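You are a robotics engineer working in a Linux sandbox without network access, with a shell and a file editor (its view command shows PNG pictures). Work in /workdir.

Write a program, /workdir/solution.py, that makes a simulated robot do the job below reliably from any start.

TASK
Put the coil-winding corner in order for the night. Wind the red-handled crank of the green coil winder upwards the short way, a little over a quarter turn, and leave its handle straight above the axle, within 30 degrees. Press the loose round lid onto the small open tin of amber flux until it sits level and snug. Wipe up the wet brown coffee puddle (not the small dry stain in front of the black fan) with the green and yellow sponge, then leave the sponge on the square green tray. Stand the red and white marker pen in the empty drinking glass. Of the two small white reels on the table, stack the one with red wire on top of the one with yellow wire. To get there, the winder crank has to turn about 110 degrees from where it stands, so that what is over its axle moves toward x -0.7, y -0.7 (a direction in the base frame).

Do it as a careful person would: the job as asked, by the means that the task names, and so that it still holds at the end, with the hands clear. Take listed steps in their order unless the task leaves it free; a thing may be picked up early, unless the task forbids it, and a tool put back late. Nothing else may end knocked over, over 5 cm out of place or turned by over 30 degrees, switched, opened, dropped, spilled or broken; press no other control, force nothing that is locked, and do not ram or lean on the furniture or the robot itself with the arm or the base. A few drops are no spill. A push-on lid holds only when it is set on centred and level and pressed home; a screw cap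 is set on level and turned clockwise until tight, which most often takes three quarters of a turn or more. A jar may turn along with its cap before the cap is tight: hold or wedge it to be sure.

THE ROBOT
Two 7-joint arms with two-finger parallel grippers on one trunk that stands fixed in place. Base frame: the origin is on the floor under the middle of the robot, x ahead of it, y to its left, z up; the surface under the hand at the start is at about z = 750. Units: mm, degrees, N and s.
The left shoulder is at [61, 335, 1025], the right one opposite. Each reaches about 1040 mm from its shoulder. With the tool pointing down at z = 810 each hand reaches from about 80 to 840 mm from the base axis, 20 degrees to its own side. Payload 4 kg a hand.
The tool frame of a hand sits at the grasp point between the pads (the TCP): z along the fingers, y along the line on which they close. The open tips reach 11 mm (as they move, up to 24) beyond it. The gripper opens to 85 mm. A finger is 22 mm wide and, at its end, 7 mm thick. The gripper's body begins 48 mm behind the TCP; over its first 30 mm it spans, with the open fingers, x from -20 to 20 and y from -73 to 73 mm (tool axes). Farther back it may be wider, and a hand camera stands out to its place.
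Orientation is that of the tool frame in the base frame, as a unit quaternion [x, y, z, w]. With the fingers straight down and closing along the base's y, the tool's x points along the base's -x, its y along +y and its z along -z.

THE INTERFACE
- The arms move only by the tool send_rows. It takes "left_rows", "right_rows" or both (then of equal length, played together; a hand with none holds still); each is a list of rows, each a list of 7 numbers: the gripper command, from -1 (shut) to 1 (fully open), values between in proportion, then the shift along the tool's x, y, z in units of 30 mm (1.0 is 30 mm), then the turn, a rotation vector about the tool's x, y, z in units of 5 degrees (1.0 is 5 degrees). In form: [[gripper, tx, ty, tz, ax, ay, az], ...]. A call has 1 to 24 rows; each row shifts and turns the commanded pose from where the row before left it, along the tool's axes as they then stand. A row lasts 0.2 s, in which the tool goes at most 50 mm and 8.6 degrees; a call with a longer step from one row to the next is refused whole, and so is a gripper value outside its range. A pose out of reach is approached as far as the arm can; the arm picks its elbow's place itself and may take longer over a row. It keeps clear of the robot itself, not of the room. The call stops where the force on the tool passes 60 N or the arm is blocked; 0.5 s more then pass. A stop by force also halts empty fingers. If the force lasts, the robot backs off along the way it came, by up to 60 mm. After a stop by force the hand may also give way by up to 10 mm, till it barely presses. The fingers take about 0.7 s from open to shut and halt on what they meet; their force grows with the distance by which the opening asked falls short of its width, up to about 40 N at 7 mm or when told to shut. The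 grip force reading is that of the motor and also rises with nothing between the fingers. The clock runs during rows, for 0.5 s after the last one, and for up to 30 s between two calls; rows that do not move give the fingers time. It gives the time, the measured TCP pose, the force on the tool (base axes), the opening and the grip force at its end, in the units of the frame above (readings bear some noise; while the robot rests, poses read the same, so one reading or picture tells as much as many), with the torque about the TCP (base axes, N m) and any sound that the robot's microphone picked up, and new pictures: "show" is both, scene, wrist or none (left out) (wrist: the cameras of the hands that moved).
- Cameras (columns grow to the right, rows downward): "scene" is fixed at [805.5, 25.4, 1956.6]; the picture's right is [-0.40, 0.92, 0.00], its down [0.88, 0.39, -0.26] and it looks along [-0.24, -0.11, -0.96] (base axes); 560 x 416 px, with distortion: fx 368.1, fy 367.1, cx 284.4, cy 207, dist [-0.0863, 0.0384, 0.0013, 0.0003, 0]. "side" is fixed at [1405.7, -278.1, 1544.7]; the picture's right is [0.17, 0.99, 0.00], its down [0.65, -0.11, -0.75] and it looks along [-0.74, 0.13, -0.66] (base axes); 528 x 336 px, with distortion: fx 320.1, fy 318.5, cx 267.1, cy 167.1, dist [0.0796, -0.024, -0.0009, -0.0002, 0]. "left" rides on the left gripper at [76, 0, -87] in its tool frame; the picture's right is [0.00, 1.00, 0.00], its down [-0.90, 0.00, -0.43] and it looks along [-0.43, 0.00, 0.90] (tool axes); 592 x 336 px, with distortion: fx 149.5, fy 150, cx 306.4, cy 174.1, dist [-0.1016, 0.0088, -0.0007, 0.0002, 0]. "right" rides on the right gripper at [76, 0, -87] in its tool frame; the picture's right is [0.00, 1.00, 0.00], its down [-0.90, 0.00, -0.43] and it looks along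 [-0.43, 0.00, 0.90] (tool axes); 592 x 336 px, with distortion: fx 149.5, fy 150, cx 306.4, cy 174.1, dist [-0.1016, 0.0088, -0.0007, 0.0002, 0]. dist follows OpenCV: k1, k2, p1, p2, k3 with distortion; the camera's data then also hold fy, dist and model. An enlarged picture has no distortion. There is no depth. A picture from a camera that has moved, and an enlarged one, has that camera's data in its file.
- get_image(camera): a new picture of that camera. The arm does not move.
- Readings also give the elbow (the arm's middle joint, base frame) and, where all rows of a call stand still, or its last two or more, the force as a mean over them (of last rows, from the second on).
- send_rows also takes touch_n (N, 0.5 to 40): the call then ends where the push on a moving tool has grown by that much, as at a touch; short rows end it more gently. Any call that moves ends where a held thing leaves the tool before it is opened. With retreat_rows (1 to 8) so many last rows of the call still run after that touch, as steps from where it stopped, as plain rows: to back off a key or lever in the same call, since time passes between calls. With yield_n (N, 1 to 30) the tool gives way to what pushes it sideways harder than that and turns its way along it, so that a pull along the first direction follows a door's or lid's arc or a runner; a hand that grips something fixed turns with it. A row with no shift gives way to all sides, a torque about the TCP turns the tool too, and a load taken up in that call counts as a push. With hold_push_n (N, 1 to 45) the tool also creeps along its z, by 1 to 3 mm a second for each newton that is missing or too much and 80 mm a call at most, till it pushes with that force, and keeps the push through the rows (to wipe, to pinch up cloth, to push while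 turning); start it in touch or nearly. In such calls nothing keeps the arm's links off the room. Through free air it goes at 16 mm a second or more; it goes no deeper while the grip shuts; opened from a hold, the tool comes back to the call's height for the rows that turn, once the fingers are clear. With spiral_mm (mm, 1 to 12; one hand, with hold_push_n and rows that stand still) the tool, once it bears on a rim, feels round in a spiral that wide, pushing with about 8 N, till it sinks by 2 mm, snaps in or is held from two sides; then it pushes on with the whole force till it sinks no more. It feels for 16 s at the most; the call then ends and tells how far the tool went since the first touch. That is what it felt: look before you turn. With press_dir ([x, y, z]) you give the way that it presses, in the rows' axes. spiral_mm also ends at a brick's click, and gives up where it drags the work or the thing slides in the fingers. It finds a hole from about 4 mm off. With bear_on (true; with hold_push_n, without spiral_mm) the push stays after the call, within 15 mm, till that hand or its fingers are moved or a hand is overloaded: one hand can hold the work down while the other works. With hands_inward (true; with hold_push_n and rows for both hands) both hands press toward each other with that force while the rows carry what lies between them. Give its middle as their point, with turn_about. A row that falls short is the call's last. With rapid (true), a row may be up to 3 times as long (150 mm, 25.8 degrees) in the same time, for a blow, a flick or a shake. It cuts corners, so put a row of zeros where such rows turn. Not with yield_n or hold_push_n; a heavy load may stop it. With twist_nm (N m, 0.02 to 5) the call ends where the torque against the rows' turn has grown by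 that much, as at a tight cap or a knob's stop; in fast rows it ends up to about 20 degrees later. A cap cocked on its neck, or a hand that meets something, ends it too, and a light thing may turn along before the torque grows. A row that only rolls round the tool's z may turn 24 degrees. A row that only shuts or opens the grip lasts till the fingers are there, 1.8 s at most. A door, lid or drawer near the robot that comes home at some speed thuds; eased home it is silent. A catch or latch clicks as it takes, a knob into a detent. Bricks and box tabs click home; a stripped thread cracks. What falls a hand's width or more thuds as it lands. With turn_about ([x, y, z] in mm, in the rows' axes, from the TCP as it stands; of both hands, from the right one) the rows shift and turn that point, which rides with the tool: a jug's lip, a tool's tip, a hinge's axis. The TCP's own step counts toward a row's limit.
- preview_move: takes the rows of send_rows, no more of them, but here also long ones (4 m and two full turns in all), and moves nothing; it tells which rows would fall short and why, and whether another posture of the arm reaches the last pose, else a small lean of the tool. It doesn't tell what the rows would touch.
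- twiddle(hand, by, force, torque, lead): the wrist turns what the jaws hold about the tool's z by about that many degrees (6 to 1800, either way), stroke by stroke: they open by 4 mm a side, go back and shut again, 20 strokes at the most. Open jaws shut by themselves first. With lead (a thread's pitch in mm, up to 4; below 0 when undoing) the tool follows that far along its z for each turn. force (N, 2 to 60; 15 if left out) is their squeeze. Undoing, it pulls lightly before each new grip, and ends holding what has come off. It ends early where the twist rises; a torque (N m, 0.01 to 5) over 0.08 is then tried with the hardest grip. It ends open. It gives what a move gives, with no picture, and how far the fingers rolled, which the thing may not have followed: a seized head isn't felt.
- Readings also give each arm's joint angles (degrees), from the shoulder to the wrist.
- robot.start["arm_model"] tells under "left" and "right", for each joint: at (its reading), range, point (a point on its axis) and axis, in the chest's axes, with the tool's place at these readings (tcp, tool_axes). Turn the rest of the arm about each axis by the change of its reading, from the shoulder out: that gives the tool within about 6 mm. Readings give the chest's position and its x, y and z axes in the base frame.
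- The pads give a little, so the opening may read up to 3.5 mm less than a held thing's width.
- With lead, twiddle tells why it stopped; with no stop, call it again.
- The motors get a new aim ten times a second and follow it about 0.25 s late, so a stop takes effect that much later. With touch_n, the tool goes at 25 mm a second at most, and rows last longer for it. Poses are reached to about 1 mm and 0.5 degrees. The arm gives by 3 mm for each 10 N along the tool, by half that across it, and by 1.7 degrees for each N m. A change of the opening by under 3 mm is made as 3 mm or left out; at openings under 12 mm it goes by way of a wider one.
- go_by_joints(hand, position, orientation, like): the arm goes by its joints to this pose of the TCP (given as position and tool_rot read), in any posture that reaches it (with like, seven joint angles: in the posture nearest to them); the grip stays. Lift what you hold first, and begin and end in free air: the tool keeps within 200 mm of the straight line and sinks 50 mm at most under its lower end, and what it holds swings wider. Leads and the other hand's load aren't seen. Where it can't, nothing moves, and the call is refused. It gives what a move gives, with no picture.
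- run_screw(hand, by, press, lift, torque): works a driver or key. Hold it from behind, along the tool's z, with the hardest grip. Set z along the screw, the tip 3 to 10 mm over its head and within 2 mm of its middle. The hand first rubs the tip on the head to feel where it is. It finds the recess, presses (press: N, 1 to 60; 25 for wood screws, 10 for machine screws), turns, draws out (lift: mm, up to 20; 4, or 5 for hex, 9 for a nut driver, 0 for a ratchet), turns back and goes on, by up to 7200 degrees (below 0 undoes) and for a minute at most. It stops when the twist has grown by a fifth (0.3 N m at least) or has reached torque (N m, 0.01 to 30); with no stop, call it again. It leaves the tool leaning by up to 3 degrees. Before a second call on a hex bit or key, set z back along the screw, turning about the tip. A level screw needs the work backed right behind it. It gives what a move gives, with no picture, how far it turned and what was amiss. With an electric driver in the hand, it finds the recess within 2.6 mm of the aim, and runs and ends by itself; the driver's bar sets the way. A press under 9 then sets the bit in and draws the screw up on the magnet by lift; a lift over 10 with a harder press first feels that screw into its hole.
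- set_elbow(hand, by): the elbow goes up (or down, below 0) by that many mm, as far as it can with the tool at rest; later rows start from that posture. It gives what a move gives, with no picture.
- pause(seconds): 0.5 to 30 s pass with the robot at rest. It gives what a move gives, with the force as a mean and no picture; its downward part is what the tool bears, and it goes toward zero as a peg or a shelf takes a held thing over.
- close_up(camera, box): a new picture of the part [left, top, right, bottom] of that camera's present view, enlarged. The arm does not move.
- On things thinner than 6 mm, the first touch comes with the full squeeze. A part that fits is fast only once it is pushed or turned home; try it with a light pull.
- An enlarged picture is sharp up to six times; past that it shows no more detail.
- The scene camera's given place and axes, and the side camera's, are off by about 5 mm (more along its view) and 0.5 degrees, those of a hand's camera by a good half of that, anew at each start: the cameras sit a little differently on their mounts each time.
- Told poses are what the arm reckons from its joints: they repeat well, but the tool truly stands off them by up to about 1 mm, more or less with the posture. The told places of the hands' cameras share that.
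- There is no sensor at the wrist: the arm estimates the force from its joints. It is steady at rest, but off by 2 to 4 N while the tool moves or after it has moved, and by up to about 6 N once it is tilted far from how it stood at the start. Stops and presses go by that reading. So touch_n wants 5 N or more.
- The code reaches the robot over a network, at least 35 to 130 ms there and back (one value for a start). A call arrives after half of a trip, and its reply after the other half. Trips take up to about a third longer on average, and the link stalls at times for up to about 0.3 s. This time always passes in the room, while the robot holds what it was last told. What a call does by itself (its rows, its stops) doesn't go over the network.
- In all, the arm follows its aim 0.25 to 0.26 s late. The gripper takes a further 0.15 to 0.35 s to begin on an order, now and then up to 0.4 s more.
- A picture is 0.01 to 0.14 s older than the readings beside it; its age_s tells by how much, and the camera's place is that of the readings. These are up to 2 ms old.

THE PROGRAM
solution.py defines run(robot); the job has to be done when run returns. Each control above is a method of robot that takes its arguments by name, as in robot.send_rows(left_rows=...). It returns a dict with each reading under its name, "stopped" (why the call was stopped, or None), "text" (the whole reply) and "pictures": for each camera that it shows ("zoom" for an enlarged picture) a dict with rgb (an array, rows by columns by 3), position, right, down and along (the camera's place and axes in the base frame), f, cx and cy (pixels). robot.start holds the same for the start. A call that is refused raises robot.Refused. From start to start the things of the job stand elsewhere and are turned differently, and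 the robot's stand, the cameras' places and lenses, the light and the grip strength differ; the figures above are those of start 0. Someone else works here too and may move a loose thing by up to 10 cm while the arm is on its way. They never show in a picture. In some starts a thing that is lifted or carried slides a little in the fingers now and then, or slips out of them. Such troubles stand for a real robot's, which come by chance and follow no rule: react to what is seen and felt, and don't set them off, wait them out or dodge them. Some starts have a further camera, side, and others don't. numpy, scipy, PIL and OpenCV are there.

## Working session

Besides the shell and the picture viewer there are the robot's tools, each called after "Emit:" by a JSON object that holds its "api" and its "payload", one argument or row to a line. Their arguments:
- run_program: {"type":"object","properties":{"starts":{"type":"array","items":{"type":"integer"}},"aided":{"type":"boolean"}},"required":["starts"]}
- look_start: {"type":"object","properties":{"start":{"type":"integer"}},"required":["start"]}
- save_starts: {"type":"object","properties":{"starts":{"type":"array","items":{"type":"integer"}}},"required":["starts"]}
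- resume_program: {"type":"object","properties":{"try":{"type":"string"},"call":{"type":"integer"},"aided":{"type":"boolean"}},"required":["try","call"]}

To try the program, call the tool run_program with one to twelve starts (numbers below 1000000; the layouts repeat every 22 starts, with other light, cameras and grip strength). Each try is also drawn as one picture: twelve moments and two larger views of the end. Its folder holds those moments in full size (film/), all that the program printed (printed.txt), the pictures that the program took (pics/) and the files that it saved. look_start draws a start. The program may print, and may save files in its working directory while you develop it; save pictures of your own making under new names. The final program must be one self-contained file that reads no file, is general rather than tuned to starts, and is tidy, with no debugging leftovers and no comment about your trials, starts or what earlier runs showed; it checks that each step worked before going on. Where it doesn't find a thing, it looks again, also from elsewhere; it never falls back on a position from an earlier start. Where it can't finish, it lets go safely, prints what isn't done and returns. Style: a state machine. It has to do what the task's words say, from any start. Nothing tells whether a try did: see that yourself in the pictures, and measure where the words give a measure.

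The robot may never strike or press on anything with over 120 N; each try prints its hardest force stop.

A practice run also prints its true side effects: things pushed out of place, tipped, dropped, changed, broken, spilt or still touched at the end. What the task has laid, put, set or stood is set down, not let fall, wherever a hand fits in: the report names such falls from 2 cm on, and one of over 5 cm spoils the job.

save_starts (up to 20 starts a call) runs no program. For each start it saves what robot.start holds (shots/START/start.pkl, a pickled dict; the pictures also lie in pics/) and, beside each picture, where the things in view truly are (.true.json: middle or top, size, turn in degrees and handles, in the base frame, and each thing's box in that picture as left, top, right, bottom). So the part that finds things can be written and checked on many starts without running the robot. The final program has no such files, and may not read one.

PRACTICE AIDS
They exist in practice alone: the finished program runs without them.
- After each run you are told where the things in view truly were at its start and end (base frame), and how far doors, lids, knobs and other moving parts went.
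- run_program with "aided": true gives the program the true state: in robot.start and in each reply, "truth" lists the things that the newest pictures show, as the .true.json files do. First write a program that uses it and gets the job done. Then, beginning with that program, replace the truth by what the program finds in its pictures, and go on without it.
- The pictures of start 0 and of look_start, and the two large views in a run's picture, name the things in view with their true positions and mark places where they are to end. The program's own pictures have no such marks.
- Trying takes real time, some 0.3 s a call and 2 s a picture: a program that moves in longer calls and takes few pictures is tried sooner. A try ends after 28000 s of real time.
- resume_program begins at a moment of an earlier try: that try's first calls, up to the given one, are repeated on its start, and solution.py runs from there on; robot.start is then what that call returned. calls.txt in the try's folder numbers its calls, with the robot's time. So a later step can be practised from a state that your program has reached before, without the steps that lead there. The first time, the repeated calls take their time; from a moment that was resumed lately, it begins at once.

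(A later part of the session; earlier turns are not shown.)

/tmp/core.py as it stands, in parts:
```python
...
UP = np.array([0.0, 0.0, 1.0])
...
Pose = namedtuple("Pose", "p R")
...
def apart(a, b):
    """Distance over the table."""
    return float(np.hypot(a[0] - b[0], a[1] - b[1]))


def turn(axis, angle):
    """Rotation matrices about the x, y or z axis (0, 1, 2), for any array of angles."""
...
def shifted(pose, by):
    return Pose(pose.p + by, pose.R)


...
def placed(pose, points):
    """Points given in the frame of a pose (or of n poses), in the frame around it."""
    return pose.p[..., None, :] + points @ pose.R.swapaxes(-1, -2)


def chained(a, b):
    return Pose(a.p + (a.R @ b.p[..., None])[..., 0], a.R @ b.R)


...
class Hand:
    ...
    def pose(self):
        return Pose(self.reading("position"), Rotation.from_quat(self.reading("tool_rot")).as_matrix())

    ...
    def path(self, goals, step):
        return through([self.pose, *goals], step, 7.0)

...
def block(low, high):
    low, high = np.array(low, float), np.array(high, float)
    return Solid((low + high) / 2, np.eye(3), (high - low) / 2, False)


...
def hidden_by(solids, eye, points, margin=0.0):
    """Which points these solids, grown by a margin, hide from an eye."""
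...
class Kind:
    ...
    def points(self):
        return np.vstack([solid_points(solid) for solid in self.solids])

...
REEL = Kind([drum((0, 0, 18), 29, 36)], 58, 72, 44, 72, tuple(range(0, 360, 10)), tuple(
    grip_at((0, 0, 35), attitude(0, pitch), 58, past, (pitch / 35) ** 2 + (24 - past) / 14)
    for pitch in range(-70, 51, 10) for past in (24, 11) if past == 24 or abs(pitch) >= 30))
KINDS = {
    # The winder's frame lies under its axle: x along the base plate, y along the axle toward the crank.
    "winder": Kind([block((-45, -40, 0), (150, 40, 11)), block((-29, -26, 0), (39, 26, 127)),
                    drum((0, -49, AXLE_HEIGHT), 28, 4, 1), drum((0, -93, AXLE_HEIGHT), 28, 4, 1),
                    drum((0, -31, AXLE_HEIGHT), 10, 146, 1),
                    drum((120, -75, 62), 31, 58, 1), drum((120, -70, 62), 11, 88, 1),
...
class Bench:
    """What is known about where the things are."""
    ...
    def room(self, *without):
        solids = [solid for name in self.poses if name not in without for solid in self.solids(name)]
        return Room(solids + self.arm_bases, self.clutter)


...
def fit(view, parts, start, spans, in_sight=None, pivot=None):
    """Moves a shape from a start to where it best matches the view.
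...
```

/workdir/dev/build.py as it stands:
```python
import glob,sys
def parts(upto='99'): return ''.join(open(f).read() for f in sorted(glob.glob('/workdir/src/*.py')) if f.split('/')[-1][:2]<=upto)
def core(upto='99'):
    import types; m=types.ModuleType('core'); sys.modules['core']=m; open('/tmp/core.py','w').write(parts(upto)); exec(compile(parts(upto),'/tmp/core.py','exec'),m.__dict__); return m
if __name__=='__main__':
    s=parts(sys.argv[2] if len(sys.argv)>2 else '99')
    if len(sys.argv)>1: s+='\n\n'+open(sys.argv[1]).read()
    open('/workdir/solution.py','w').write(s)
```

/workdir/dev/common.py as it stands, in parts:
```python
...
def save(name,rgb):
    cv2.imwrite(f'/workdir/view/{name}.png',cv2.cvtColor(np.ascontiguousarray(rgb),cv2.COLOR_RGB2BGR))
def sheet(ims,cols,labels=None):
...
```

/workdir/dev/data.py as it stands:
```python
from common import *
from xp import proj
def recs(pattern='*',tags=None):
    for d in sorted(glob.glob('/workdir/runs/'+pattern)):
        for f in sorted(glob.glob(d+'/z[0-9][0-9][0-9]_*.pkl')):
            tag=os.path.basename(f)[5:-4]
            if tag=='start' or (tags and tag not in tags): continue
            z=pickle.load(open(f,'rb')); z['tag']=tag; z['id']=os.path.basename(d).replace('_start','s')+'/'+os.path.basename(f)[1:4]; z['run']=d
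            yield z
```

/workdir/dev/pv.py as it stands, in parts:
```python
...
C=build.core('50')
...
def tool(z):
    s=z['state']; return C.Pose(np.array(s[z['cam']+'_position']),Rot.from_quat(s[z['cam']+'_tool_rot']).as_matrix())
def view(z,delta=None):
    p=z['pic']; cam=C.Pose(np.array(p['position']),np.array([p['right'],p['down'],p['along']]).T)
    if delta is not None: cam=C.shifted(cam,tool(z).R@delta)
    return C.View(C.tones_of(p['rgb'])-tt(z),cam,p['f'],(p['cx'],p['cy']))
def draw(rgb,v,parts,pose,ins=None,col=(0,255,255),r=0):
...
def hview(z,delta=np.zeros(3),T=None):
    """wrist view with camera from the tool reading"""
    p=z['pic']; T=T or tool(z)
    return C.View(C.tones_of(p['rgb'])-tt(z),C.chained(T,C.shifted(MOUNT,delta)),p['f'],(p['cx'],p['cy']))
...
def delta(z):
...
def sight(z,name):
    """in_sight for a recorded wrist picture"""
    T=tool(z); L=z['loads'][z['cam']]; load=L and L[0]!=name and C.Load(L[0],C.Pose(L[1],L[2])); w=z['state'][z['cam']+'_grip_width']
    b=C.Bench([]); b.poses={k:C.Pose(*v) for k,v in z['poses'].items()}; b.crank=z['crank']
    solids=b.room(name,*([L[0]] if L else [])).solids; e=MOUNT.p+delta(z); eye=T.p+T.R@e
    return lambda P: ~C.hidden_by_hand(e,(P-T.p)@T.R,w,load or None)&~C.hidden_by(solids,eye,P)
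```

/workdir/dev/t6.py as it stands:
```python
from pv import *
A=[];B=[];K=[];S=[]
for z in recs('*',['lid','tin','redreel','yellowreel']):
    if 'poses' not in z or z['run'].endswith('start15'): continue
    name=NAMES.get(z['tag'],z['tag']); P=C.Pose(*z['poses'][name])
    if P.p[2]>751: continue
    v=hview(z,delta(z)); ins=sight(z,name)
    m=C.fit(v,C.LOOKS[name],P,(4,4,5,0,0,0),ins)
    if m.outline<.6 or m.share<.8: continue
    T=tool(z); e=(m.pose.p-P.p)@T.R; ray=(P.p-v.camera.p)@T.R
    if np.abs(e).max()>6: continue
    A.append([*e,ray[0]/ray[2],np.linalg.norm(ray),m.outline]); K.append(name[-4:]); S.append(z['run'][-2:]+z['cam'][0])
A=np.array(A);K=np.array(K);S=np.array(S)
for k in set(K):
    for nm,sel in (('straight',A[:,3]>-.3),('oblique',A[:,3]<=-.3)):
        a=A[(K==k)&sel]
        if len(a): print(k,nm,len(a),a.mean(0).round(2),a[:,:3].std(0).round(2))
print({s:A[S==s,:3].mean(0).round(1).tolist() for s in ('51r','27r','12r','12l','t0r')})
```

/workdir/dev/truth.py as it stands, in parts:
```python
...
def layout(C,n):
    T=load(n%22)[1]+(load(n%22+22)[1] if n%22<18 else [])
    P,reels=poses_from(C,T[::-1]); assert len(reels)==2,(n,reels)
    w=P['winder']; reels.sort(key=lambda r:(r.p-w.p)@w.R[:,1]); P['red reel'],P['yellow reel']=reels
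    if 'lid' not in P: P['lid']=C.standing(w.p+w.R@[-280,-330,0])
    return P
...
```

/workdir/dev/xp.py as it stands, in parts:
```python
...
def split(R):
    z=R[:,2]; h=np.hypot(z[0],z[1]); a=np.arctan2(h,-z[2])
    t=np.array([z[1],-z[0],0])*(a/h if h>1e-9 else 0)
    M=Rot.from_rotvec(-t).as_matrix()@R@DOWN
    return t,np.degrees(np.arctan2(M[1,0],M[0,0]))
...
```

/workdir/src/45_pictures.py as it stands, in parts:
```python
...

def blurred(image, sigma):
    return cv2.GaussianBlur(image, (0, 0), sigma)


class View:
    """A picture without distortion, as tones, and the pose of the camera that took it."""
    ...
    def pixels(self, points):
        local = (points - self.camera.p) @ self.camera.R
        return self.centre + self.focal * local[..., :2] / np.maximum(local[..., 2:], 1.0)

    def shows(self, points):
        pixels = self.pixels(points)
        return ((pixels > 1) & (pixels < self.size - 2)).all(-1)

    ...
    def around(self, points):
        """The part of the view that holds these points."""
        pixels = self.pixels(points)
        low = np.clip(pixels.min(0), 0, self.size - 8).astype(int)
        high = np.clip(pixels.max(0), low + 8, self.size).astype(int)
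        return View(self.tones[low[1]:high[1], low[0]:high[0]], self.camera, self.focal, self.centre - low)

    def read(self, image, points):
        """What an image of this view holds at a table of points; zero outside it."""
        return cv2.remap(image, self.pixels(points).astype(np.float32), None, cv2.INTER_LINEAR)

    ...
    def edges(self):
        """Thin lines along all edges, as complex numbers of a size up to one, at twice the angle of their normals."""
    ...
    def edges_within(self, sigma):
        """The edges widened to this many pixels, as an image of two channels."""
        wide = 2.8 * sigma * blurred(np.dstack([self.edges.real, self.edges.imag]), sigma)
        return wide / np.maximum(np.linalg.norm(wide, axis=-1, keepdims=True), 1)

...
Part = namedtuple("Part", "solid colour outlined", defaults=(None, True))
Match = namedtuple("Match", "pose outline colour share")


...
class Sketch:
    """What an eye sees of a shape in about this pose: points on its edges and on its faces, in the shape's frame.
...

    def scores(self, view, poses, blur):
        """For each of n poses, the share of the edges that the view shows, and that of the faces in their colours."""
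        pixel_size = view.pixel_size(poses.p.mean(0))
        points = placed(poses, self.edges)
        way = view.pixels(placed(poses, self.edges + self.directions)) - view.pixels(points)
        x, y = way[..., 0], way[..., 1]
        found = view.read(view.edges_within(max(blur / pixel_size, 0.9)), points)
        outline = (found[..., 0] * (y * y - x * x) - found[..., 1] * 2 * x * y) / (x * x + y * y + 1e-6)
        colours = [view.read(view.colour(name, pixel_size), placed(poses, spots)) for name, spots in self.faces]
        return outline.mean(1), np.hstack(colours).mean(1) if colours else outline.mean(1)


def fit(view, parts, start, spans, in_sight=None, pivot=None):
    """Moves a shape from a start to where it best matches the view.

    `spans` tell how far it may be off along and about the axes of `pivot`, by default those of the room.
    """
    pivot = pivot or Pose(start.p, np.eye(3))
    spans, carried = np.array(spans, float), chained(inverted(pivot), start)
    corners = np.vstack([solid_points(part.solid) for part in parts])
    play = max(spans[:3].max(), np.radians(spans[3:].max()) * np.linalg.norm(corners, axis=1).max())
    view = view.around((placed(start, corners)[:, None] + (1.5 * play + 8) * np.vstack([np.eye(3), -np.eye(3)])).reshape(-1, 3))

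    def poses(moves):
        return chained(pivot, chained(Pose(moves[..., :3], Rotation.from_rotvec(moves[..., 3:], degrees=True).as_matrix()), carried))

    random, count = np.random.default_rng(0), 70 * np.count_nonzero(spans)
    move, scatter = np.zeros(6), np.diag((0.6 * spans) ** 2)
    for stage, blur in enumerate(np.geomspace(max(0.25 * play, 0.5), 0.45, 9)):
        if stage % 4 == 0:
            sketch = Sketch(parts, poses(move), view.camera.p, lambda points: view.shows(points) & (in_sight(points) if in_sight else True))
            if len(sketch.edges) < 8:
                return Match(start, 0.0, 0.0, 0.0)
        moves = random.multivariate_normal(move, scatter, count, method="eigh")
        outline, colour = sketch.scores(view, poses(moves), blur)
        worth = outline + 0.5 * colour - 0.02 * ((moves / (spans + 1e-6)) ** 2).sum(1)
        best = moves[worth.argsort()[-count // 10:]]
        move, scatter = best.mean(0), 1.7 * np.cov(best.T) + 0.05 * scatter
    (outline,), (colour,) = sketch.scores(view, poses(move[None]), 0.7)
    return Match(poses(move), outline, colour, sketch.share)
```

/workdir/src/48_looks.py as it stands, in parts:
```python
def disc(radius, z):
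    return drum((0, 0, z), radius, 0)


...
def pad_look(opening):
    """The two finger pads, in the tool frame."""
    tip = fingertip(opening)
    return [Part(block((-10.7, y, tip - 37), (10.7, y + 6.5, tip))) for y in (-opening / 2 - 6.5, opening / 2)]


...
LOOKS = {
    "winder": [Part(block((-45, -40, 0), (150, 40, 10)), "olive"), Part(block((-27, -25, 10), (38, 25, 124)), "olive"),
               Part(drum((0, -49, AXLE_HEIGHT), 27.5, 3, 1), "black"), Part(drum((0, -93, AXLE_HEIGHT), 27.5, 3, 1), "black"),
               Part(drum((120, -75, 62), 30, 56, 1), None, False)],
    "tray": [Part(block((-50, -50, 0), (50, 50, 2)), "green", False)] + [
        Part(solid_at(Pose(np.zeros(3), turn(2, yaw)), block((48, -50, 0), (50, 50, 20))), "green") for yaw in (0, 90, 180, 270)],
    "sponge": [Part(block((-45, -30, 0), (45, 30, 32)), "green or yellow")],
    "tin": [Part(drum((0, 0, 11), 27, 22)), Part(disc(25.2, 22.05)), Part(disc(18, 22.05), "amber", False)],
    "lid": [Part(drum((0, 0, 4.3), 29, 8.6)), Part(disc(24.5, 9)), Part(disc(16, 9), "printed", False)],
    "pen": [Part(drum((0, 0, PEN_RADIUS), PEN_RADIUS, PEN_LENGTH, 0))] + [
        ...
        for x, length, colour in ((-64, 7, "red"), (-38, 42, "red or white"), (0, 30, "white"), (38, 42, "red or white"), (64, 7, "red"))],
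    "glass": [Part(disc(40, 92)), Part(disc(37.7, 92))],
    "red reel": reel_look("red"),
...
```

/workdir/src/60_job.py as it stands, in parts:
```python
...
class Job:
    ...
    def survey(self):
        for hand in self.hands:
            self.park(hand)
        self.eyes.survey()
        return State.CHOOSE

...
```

View /workdir/view/z.png

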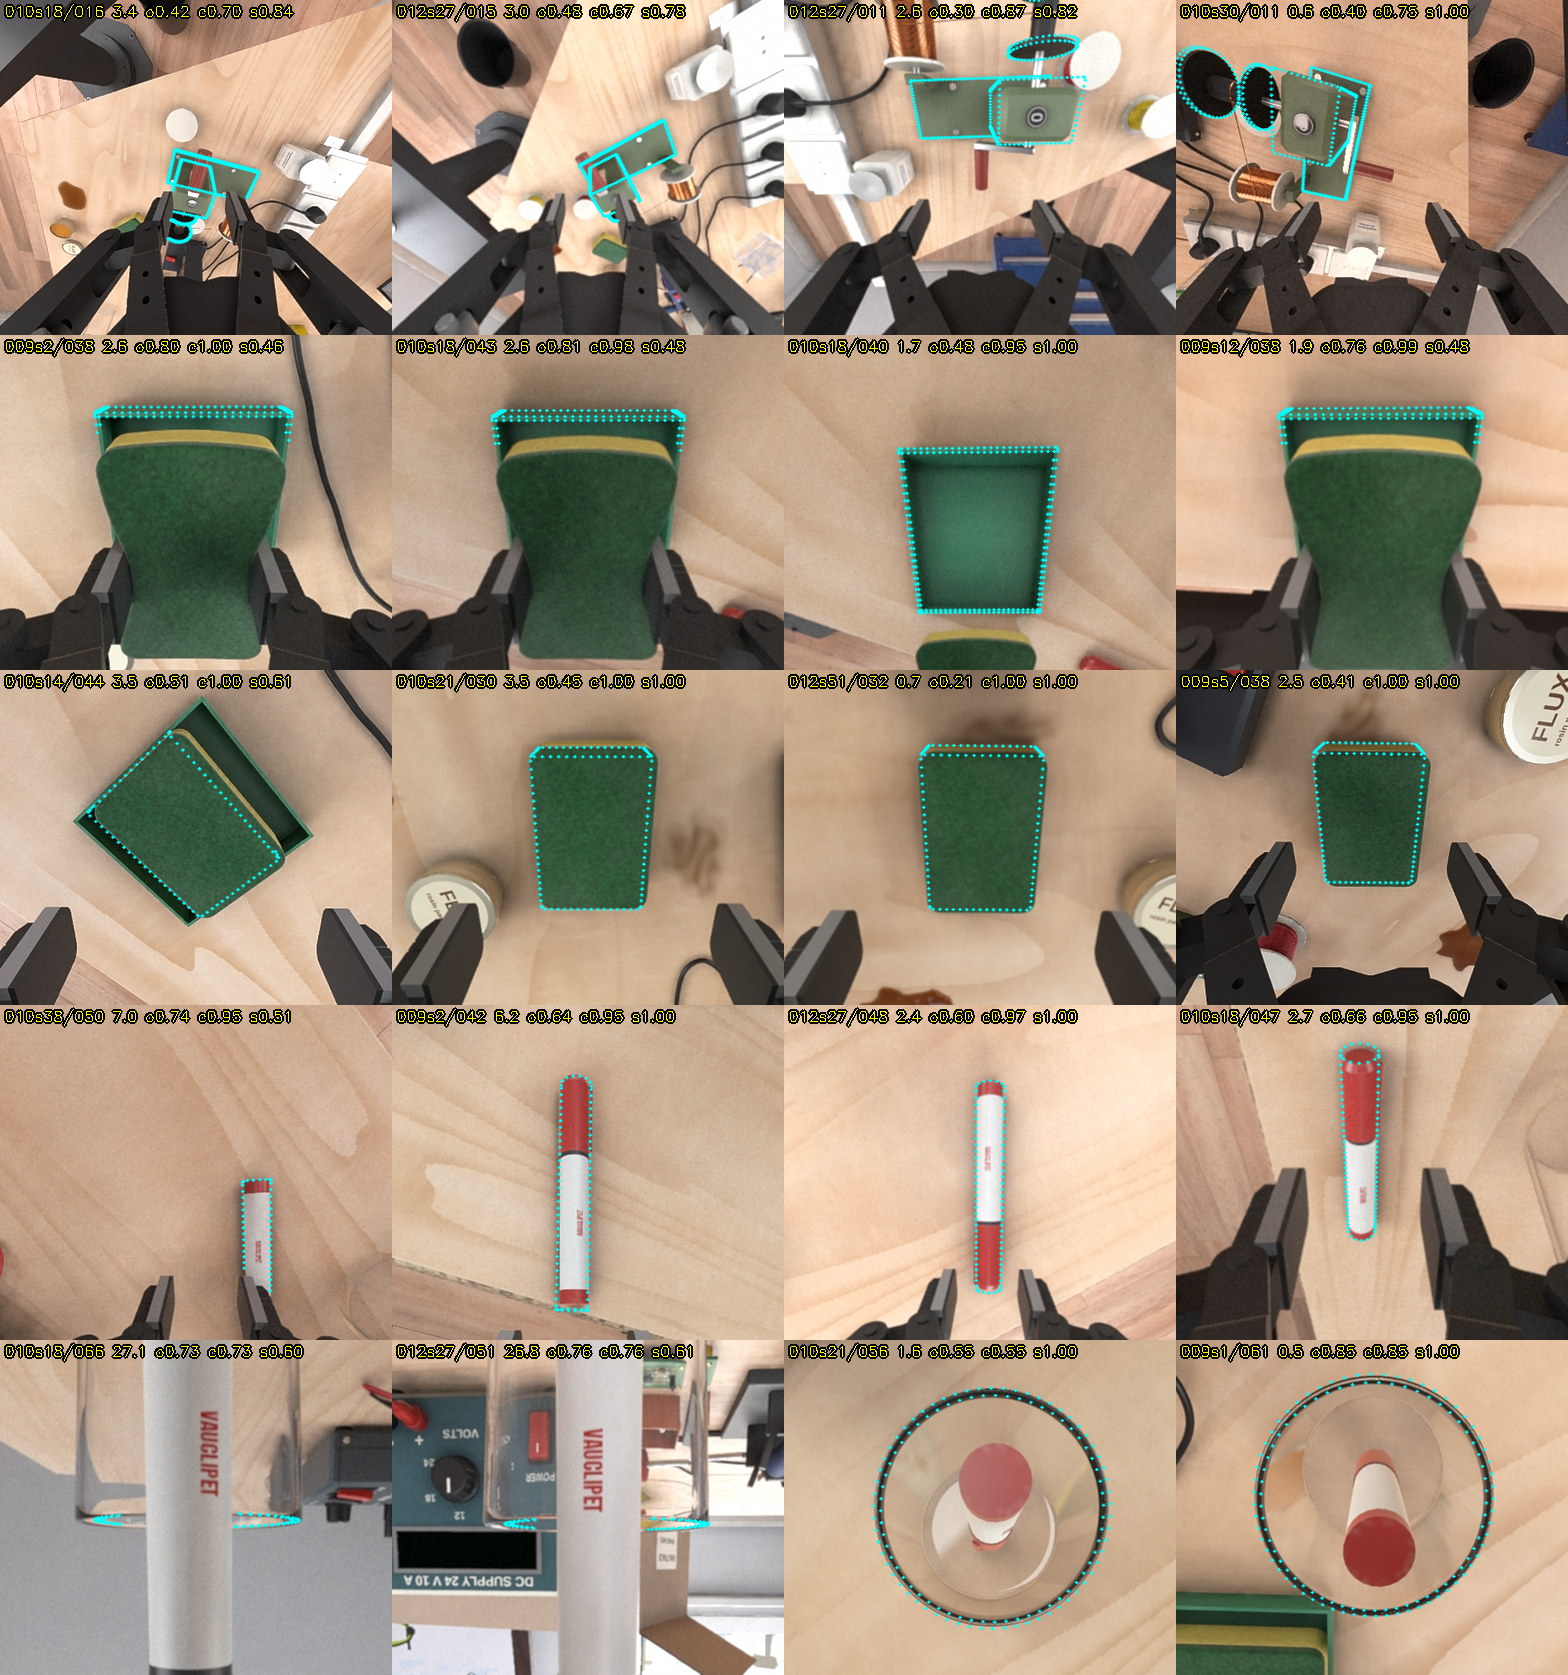

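```bash
cd /workdir/dev; sed -i "s/(p\['cx'\],p\['cy'\]))/(p['cx']-.5,p['cy']-.5))/" pv.py; rm /tmp/deltas.pkl; sed -i 's/Part(drum((0, 0, 4.3), 29, 8.6)), Part(disc(24.5, 9))/Part(drum((0, 0, 4.3), 28.8, 8.6)), Part(disc(24.1, 9))/' ../src/48_looks.py; sed -i 's/a.mean(0).round(2)/a.mean(0).round(2).tolist()/' t6.py; python3 t6.py
cat > t7.py <<'E'
from pv import *
import sys
def trial(name,tags,variants,spans,n=14):
    R=[z for z in recs('*',tags) if 'poses' in z and z['poses'][name][0][2]<751 and not z['run'].endswith('start15')]
    R=[R[i] for i in np.linspace(0,len(R)-1,n).astype(int)]; V=[(hview(z,delta(z)),sight(z,name),C.Pose(*z['poses'][name]),tool(z)) for z in R]
    for k,parts in variants.items():
        ms=[C.fit(v,parts,P,spans,ins) for v,ins,P,T in V]; e=np.array([(m.pose.p-x[2].p)@x[3].R for m,x in zip(ms,V)])
        print(name,k,'outline %.3f'%np.mean([m.outline for m in ms]),'err',np.median(e,0).round(1),e.std(0).round(1))
P,B,D=C.Part,C.block,C.drum
if __name__=='__main__':
    trial('sponge',['sponge'],{(a,b,h):[P(B((-a,-b,0),(a,b,h)),'green or yellow')] for a,b,h in ((45,30,32),(46,31,32),(45,31.5,32),(46,32,32),(47,32,32),(46,32.5,32),(45,32.5,32))},(4,4,0,0,0,3))
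    trial('lid',['lid'],{(a,b,h,k):[P(D((0,0,h/2),a,h)),P(C.disc(b,k))] for a,b,h,k in ((28.8,24.1,8.6,9),(29,24.1,8,9),(28.6,24.1,8.6,9),(28.8,24,8,8.5),(28.8,23.8,8,9),(28.8,24.1,7.5,8))},(3,3,0,0,0,0))
    trial('glass',['glass'],{(a,b):[P(C.disc(a,92)),P(C.disc(b,92))] for a,b in ((40,37.7),(39.7,37.7),(39.5,37.3),(39.5,38),(40,38.2))},(3,3,0,0,0,0))
    W=C.LOOKS['winder']
    trial('winder',['winder_wide'],{k:[P(B(*k[0:2]),'olive'),P(B(*k[2:]),'olive')]+W[2:] for k in (((-45,-40,0),(150,40,10),(-27,-25,10),(38,25,124)),((-45,-40,0),(150,40,10),(-27,-25,10),(38,25,120)),((-45,-40,0),(150,40,10),(-26,-23,10),(36,23,122)),((-45,-40,0),(150,40,10),(-30,-25,10),(36,25,118)),((-45,-40,0),(150,40,8),(-27,-25,10),(38,25,118)),((-45,-41,0),(152,41,10),(-27,-25,10),(38,25,118)))},(4,4,0,0,0,3),10)
E
python3 t7.py
```

```text
tin straight 16 [-0.72, 0.17, -0.19, -0.18, 197.5, 0.96] [0.78 0.43 0.56]
reel straight 24 [-1.01, 0.1, 0.82, -0.11, 220.98, 0.85] [0.54 0.79 0.78]
reel oblique 73 [-1.01, 0.28, 0.79, -0.43, 216.34, 0.88] [0.76 0.6  0.82]
lid oblique 34 [-1.39, 0.02, 1.04, -0.45, 186.83, 0.86] [0.62 0.43 0.57]
{'51r': [-1.6, 0.1, 1.5], '27r': [-2.1, 0.6, 0.8], '12r': [-1.4, 0.1, 0.1], '12l': [-2.6, 0.7, 1.3], 't0r': [-0.8, -0.0, 0.1]}
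sponge (45, 30, 32) outline 0.344 err [ 0.5 -0.5  0. ] [1.5 0.9 0.1]
sponge (46, 31, 32) outline 0.514 err [-0.1  0.3  0. ] [0.4 0.7 0.1]
sponge (45, 31.5, 32) outline 0.595 err [-2.4  0.2 -0. ] [1.7 0.5 0.2]
sponge (46, 32, 32) outline 0.547 err [-0.2  0.2  0. ] [0.4 0.5 0.1]
sponge (47, 32, 32) outline 0.566 err [-0.3  0.1  0. ] [0.5 0.5 0. ]
sponge (46, 32.5, 32) outline 0.450 err [-0.2 -0.1  0. ] [0.4 0.6 0.1]
sponge (45, 32.5, 32) outline 0.404 err [-0.2 -0.1  0. ] [1.9 0.7 0.1]
lid (28.8, 24.1, 8.6, 9) outline 0.851 err [-0.8  0.1  0. ] [0.6 0.5 0.1]
lid (29, 24.1, 8, 9) outline 0.839 err [-1.  0.  0.] [0.6 0.5 0.1]
lid (28.6, 24.1, 8.6, 9) outline 0.865 err [-0.8  0.1  0. ] [0.6 0.5 0.1]
lid (28.8, 24, 8, 8.5) outline 0.856 err [-1.   0.1  0. ] [0.6 0.5 0.1]
lid (28.8, 23.8, 8, 9) outline 0.850 err [-0.9  0.1  0. ] [0.6 0.5 0.1]
lid (28.8, 24.1, 7.5, 8) outline 0.855 err [-1.2  0.1  0. ] [0.6 0.5 0.1]
glass (40, 37.7) outline 0.764 err [-0.6 -0.1  1.2] [0.4 0.7 2. ]
glass (39.7, 37.7) outline 0.766 err [-0.6  0.2  0.9] [0.4 0.8 2. ]
glass (39.5, 37.3) outline 0.781 err [-0.5  0.5  0.8] [0.6 0.8 2.1]
glass (39.5, 38) outline 0.788 err [-0.6  0.5  1.8] [0.4 1.1 2. ]
glass (40, 38.2) outline 0.769 err [-0.5  0.4  1.4] [0.5 1.1 1.7]
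winder ((-45, -40, 0), (150, 40, 10), (-27, -25, 10), (38, 25, 124)) outline 0.413 err [-0.2 -0.1 -0. ] [0.8 1.  0.1]
winder ((-45, -40, 0), (150, 40, 10), (-27, -25, 10), (38, 25, 120)) outline 0.423 err [-0.2 -0.1  0. ] [1.1 1.  0.2]
winder ((-45, -40, 0), (150, 40, 10), (-26, -23, 10), (36, 23, 122)) outline 0.450 err [0.1 0.1 0. ] [1.  1.  0.2]
winder ((-45, -40, 0), (150, 40, 10), (-30, -25, 10), (36, 25, 118)) outline 0.441 err [-1.3  0.6  0. ] [0.8 1.1 0.2]
winder ((-45, -40, 0), (150, 40, 8), (-27, -25, 10), (38, 25, 118)) outline 0.427 err [-0.3 -0.1 -0. ] [1.2 1.1 0.1]
winder ((-45, -41, 0), (152, 41, 10), (-27, -25, 10), (38, 25, 118)) outline 0.418 err [-0.4 -0.8 -0. ] [1.4 1.2 0.3]
```

```bash
cd /workdir; python3 - <<'E'
p='/workdir/src/48_looks.py'; s=open(p).read()
s=s.replace("block((-10.7, y, tip - 37), (10.7, y + 6.5, tip))","block((-10, y, tip - 37), (11.4, y + 6.5, tip))")
s=s.replace("block((-45, -30, 0), (45, 30, 32))","block((-46.5, -31.5, 0), (46.5, 31.5, 32))")
s=s.replace("28.8, 8.6","28.6, 8.6").replace("Part(disc(40, 92)), Part(disc(37.7, 92))","Part(disc(39.6, 92)), Part(disc(37.8, 92))")
s=s.replace("block((-27, -25, 10), (38, 25, 124))","block((-26, -23, 10), (36, 23, 122))")
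s+='''

def resting_poses(name):
    """The ways in which a thing may rest on the table, with its middle over the origin."""
    poses = [Pose(np.zeros(3), turn(2, yaw)) for yaw in range(0, 360 // len(KINDS[name].alike), 15)]
    if KINDS[name] is REEL:
        on_its_side = Pose(np.array([0.0, 18.0, 29.0]), turn(0, 90.0))
        poses += [chained(Pose(np.zeros(3), turn(2, yaw)), on_its_side) for yaw in range(0, 180, 15)]
    return poses


def search(view, name, spots, allowed, in_sight):
    """The best match for a thing on the table, at the allowed spots of a grid."""
    parts, candidates = LOOKS[name], []
    allowed = allowed & view.shows(spots)
    if not allowed.any():
        return NO_MATCH
    view = view.around(spots[allowed][:, None] + 110 * AXES)
    pixel_size = view.pixel_size(spots[allowed].mean(0))
    for rest in resting_poses(name):
        sketch = Sketch(parts, rest, 3000 * UP).thinned(50)
        likely = allowed.copy()
        if sketch.faces:
            colours = [view.read(view.colour(colour, pixel_size), spots + placed(rest, face)[0, 2] * UP) for colour, face in sketch.faces]
            likely &= ndimage.maximum_filter(np.max(colours, 0), 3) > 0.5
        places = spots[likely]
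        if len(places):
            outline, colour = sketch.scores(view, shifted(rest, places), 4.5)
            worth = outline + colour
            for _ in range(4):
                best = worth.argmax()
                candidates.append((worth[best], places[best], rest))
                worth[np.linalg.norm(places - places[best], axis=1) < 35] = -1.0
    matches, tried = [NO_MATCH], []
    for _, place, rest in sorted(candidates, key=lambda candidate: -candidate[0]):
        if len(tried) < 5 and not any(apart(place, other) < 30 and rest.p[2] == height for other, height in tried):
            tried.append((place, rest.p[2]))
            matches.append(fit(view, parts, shifted(rest, place), (10, 10, 0, 0, 0, 12), in_sight))
    return max(matches, key=lambda match: match.worth * (match.share > 0.4))
'''
open(p,'w').write(s)
p='/workdir/src/45_pictures.py'; s=open(p).read()
s=s.replace('''Match = namedtuple("Match", "pose outline colour share")
''','''AXES = np.vstack([np.eye(3), -np.eye(3)])


@dataclass
class Match:
    """A pose, the shares of the edges and faces that a view bears out there, and the share that was in sight."""
    pose: Pose
    outline: float = 0.0
    colour: float = 0.0
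    share: float = 0.0

    @property
    def worth(self):
        return (2 * self.outline + self.colour) / 3


NO_MATCH = Match(None)
''')
s=s.replace("return Match(start, 0.0, 0.0, 0.0)","return NO_MATCH")
s=s.replace("(1.5 * play + 8) * np.vstack([np.eye(3), -np.eye(3)])).reshape(-1, 3))","(1.5 * play + 8) * AXES))")
s=s.replace('''        pixels = self.pixels(points)
        low = np''','''        pixels = self.pixels(points).reshape(-1, 2)
        low = np''')
s=s.replace('''    def scores(self, view''','''    def thinned(self, count):
        """Keeps about so many of the points on the edges, and as many of those on the faces."""
        step = len(self.edges) // count + 1
        self.edges, self.directions = self.edges[::step], self.directions[::step]
        step = sum(len(points) for _, points in self.faces) // count + 1
        self.faces = [(colour, points[::step]) for colour, points in self.faces]
        return self

    def scores(self, view''')
s=s.replace('''        wide = 2.8 * sigma * blurred(np.dstack([self.edges.real, self.edges.imag]), sigma)
        return wide / np.maximum(np.linalg.norm(wide, axis=-1, keepdims=True), 1)''','''        if sigma not in self.maps:
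            wide = 2.8 * sigma * blurred(np.dstack([self.edges.real, self.edges.imag]), sigma)
            self.maps[sigma] = wide / np.maximum(np.linalg.norm(wide, axis=-1, keepdims=True), 1)
        return self.maps[sigma]''')
s=s.replace("view.edges_within(max(blur / pixel_size, 0.9))","view.edges_within(max(round(float(blur / pixel_size), 1), 0.9))")
s=s.replace('''def blurred(image''','''def stitched(views):
    """One view out of several parts of the same picture."""
    focal = views[0].focal
    corners = np.array([(corner - view.centre) * focal / view.focal for view in views for corner in (0, view.size)])
    centre, size = -corners.min(0), np.ptp(corners, axis=0).astype(int)
    tones = np.zeros((size[1], size[0], 3), np.float32)
    for view in views:
        scale = focal / view.focal
        warp = np.column_stack([scale * np.eye(2), centre - scale * view.centre])
        cv2.warpAffine(view.tones, warp, size, tones, cv2.INTER_LINEAR, cv2.BORDER_TRANSPARENT)
    return View(tones, views[0].camera, focal, centre)


def blurred(image''')
open(p,'w').write(s)
E
cd dev; cat >> pv.py <<'E'
def scene_sets():
    """(run, stitched view, true poses, crank) for first surveys with parked arms"""
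    for d in sorted(glob.glob('/workdir/runs/0[01][0-9]_*')):
        run=os.path.basename(d); n=int(run.split('start')[1])
        R=list(recs(run,['tileB']))
        if not R:
            R=[z for z in recs(run,['survey']) if z['cam']=='scene']
            if not R: continue
            k=int(R[0]['id'][-3:]); R=[z for i,z in enumerate(R) if int(z['id'][-3:])==k+i]
        L=TR.layout(C,n); crank=L.pop('crank')
        yield run,C.stitched([view(z) for z in R]),L,crank
GRID=np.stack(np.meshgrid(np.arange(180,1080,8.),np.arange(-1250,1250,8.),[750.],indexing='ij'),-1)[:,:,0]
REACH=np.hypot(GRID[...,0]-60,np.abs(GRID[...,1])-335)<960
E
cat > t8.py <<'E'
from pv import *
import sys
names=sys.argv[1].split(',') if len(sys.argv)>1 else list(C.LOOKS)[:-1]; res={k:[] for k in names}; t0=time.time()
for j,(run,v,L,crank) in enumerate(scene_sets()):
    if len(sys.argv)>2 and j%2!=int(sys.argv[2]): continue
    b=C.Bench([]); b.poses=L; b.crank=crank
    for name in names:
        solids=b.room(name,'glass').solids; ins=lambda P:~C.hidden_by(solids,v.camera.p,P)
        d=np.linalg.norm(GRID-L[name].p,axis=-1); far=REACH&(d>(130 if name=='winder' else 60))
        if 'reel' in name: far&=np.linalg.norm(GRID-L['yellow reel'].p,axis=-1)>60
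        t=C.search(v,name,GRID,REACH&(d<60),ins); f=C.search(v,name,GRID,far,lambda P:np.ones(len(P),bool))
        w=L['winder']; loc=lambda m:(((m.pose.p-w.p)@w.R)[:2].round().astype(int).tolist() if m.pose else None)
        what=min(L,key=lambda k:C.apart(L[k].p,f.pose.p)) if f.pose else None
        res[name].append((t.worth,f.worth,run[4:],C.apart(t.pose.p,L[name].p) if t.pose else 99,t.outline,t.colour,t.share,f.outline,f.colour,what if what and C.apart(L[what].p,f.pose.p)<50 else loc(f)))
for k,r in res.items():
    print(k,len(r),'max err %.0f'%max(x[3] for x in r),'median true %.2f'%np.median([x[0] for x in r]))
    print('   T',['%s %.2f(o%.2f c%.2f s%.2f)'%(x[2],x[0],*x[4:7]) for x in sorted(r)[:3]])
    print('   F',['%s %.2f(o%.2f c%.2f) %s'%(x[2],x[1],*x[7:]) for x in sorted(r,key=lambda x:-x[1])[:3]])
print(time.time()-t0)
E
export OMP_NUM_THREADS=1 OPENBLAS_NUM_THREADS=1; (python3 t8.py winder,tray,sponge,tin > /tmp/a.txt 2>&1 &  python3 t8.py "lid,pen,glass,red reel" > /tmp/b.txt 2>&1; wait); cat /tmp/a.txt /tmp/b.txt
```

```text
winder 27 max err 28 median true 0.62
   T ['start5 0.45(o0.34 c0.66 s0.89)', 'start0 0.53(o0.42 c0.76 s1.00)', 'start17 0.55(o0.35 c0.93 s0.94)']
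   F ['start17 0.36(o0.17 c0.74) [118, 1]', 'start1 0.34(o0.19 c0.63) [140, -11]', 'start12 0.29(o0.12 c0.65) [134, -44]']
tray 27 max err 26 median true 0.66
   T ['start53 0.60(o0.43 c0.92 s1.00)', 'start34 0.62(o0.46 c0.95 s0.83)', 'start8 0.62(o0.44 c0.97 s1.00)']
   F ['start50 0.43(o0.30 c0.71) tray', 'start48 0.43(o0.32 c0.64) tray', 'start27 0.43(o0.37 c0.53) sponge']
sponge 27 max err 26 median true 0.78
   T ['start64 0.70(o0.55 c1.00 s0.86)', 'start51 0.72(o0.59 c1.00 s1.00)', 'start51 0.73(o0.60 c1.00 s0.82)']
   F ['start48 0.80(o0.70 c1.00) sponge', 'start21 0.75(o0.63 c1.00) tray', 'start18 0.74(o0.61 c1.00) tray']
tin 27 max err 25 median true 0.69
   T ['start1 0.61(o0.41 c1.00 s1.00)', 'start14 0.61(o0.42 c1.00 s1.00)', 'start34 0.62(o0.42 c1.00 s1.00)']
   F ['start50 0.63(o0.44 c1.00) [-260, -176]', 'start30 0.62(o0.43 c1.00) [-273, -172]', 'start8 0.54(o0.31 c1.00) [-285, -142]']
272.7320992946625
lid 27 max err 26 median true 0.74
   T ['start27 0.67(o0.53 c0.97 s1.00)', 'start38 0.69(o0.59 c0.88 s1.00)', 'start63 0.69(o0.55 c0.98 s1.00)']
   F ['start15 0.64(o0.48 c0.96) tin', 'start17 0.62(o0.49 c0.89) tin', 'start12 0.61(o0.42 c0.99) tin']
pen 27 max err 26 median true 0.77
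   T ['start12 0.69(o0.58 c0.90 s1.00)', 'start15 0.72(o0.61 c0.94 s1.00)', 'start57 0.74(o0.62 c0.96 s1.00)']
   F ['start38 0.72(o0.65 c0.87) [-463, 733]', 'start57 0.62(o0.52 c0.84) [58, -768]', 'start5 0.61(o0.44 c0.94) [18, -760]']
glass 27 max err 24 median true 0.90
   T ['start2 0.79(o0.79 c0.79 s1.00)', 'start1 0.80(o0.80 c0.80 s1.00)', 'start57 0.82(o0.82 c0.82 s1.00)']
   F ['start50 0.41(o0.41 c0.41) [257, 596]', 'start57 0.41(o0.41 c0.41) [197, 73]', 'start14 0.38(o0.38 c0.38) [444, -243]']
red reel 27 max err 27 median true 0.80
   T ['start34 0.49(o0.68 c0.11 s0.62)', 'start12 0.60(o0.69 c0.41 s0.91)', 'start17 0.75(o0.77 c0.73 s1.00)']
   F ['start34 0.63(o0.59 c0.72) glass', 'start54 0.52(o0.53 c0.49) [35, 100]', 'start47 0.49(o0.31 c0.84) [-517, -154]']
177.64143252372742
```

```bash
cd /workdir
cd dev; cat > t9.py <<'E'
from pv import *
from scipy import ndimage as ni
G=np.stack(np.meshgrid(np.arange(180,1080,3.),np.arange(-1250,1250,3.),[750.],indexing='ij'),-1)[:,:,0]
rows={}
for run,v,L,crank in scene_sets():
    w=L['winder']; t=v.read(v.tones,G)
    m=(t[...,0]>.15)&(t[...,1]<-.15)&(t[...,2]<-.15)&(t[...,2]>-2)&v.shows(G); lab,n=ni.label(m)
    e=v.read(np.abs(v.edges),G)
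    for i,sl in enumerate(ni.find_objects(lab)):
        k=lab==i+1 if (lab[sl]==i+1).sum()*9>700 else None
        if k is None: continue
        c=G[k].mean(0); loc=((c-w.p)@w.R)[:2]; core=ni.binary_erosion(ni.binary_fill_holes(k),iterations=2)
        what='tin' if C.apart(c,L['tin'].p)<45 else 'puddle' if np.hypot(*(loc-[-260,-156]))<50 else 'at %d,%d'%tuple((loc/100).round()*100)
        if core.sum()>3: rows.setdefault(what,[]).append([k.sum()*9,*np.median(t[k],0),e[core].mean(),t[core][:,2].std()])
for k,r in rows.items():
    r=np.array(r); print(k,len(r),'min',r.min(0).round(2).tolist(),'max',r.max(0).round(2).tolist())
R=[z for z in recs('*',['puddle'])]
def frac(z):
    v=view(z); return v.colour('coffee').mean()
f=np.array([frac(z) for z in R]); idx=[i for i in range(1,len(R)) if R[i]['run']==R[i-1]['run']]; idx=sorted(idx,key=lambda i:-f[i])[:4]
S=[z for z in recs('*',['sponge_held']) ]
S=sorted(S,key=lambda z:-view(z).colour('coffee').mean())[2:30:7]
ims=[z['pic']['rgb'] for z in [R[i] for i in idx]+S]
save('z',sheet([cv2.resize(i,None,fx=.6,fy=.6,interpolation=cv2.INTER_AREA) for i in ims],4,[z['id'] for z in [R[i] for i in idx]+S]))
E
python3 t9.py
```

```text
puddle 27 min [3672.0, 0.29, -0.56, -0.98, 0.05, 0.05] max [4716.0, 0.4, -0.44, -0.72, 0.23, 0.07]
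tin 27 min [1377.0, 0.17, -0.68, -0.49, 0.01, 0.01] max [2034.0, 0.24, -0.33, -0.25, 0.18, 0.03]
at 0,-700 24 min [846.0, 0.35, -0.28, -0.89, 0.06, 0.11] max [4869.0, 0.43, -0.17, -0.61, 0.22, 0.29]
at 100,0 14 min [2052.0, 0.43, -0.43, -1.11, 0.21, 0.16] max [2367.0, 0.46, -0.37, -0.98, 0.32, 0.35]
at 100,-100 8 min [2205.0, 0.43, -0.45, -1.14, 0.18, 0.15] max [2313.0, 0.48, -0.39, -0.92, 0.33, 0.28]
at 200,-100 1 min [2304.0, 0.46, -0.42, -1.08, 0.26, 0.24] max [2304.0, 0.46, -0.42, -1.08, 0.26, 0.24]
at 0,-600 1 min [855.0, 0.36, -0.18, -0.6, 0.08, 0.06] max [855.0, 0.36, -0.18, -0.6, 0.08, 0.06]
```

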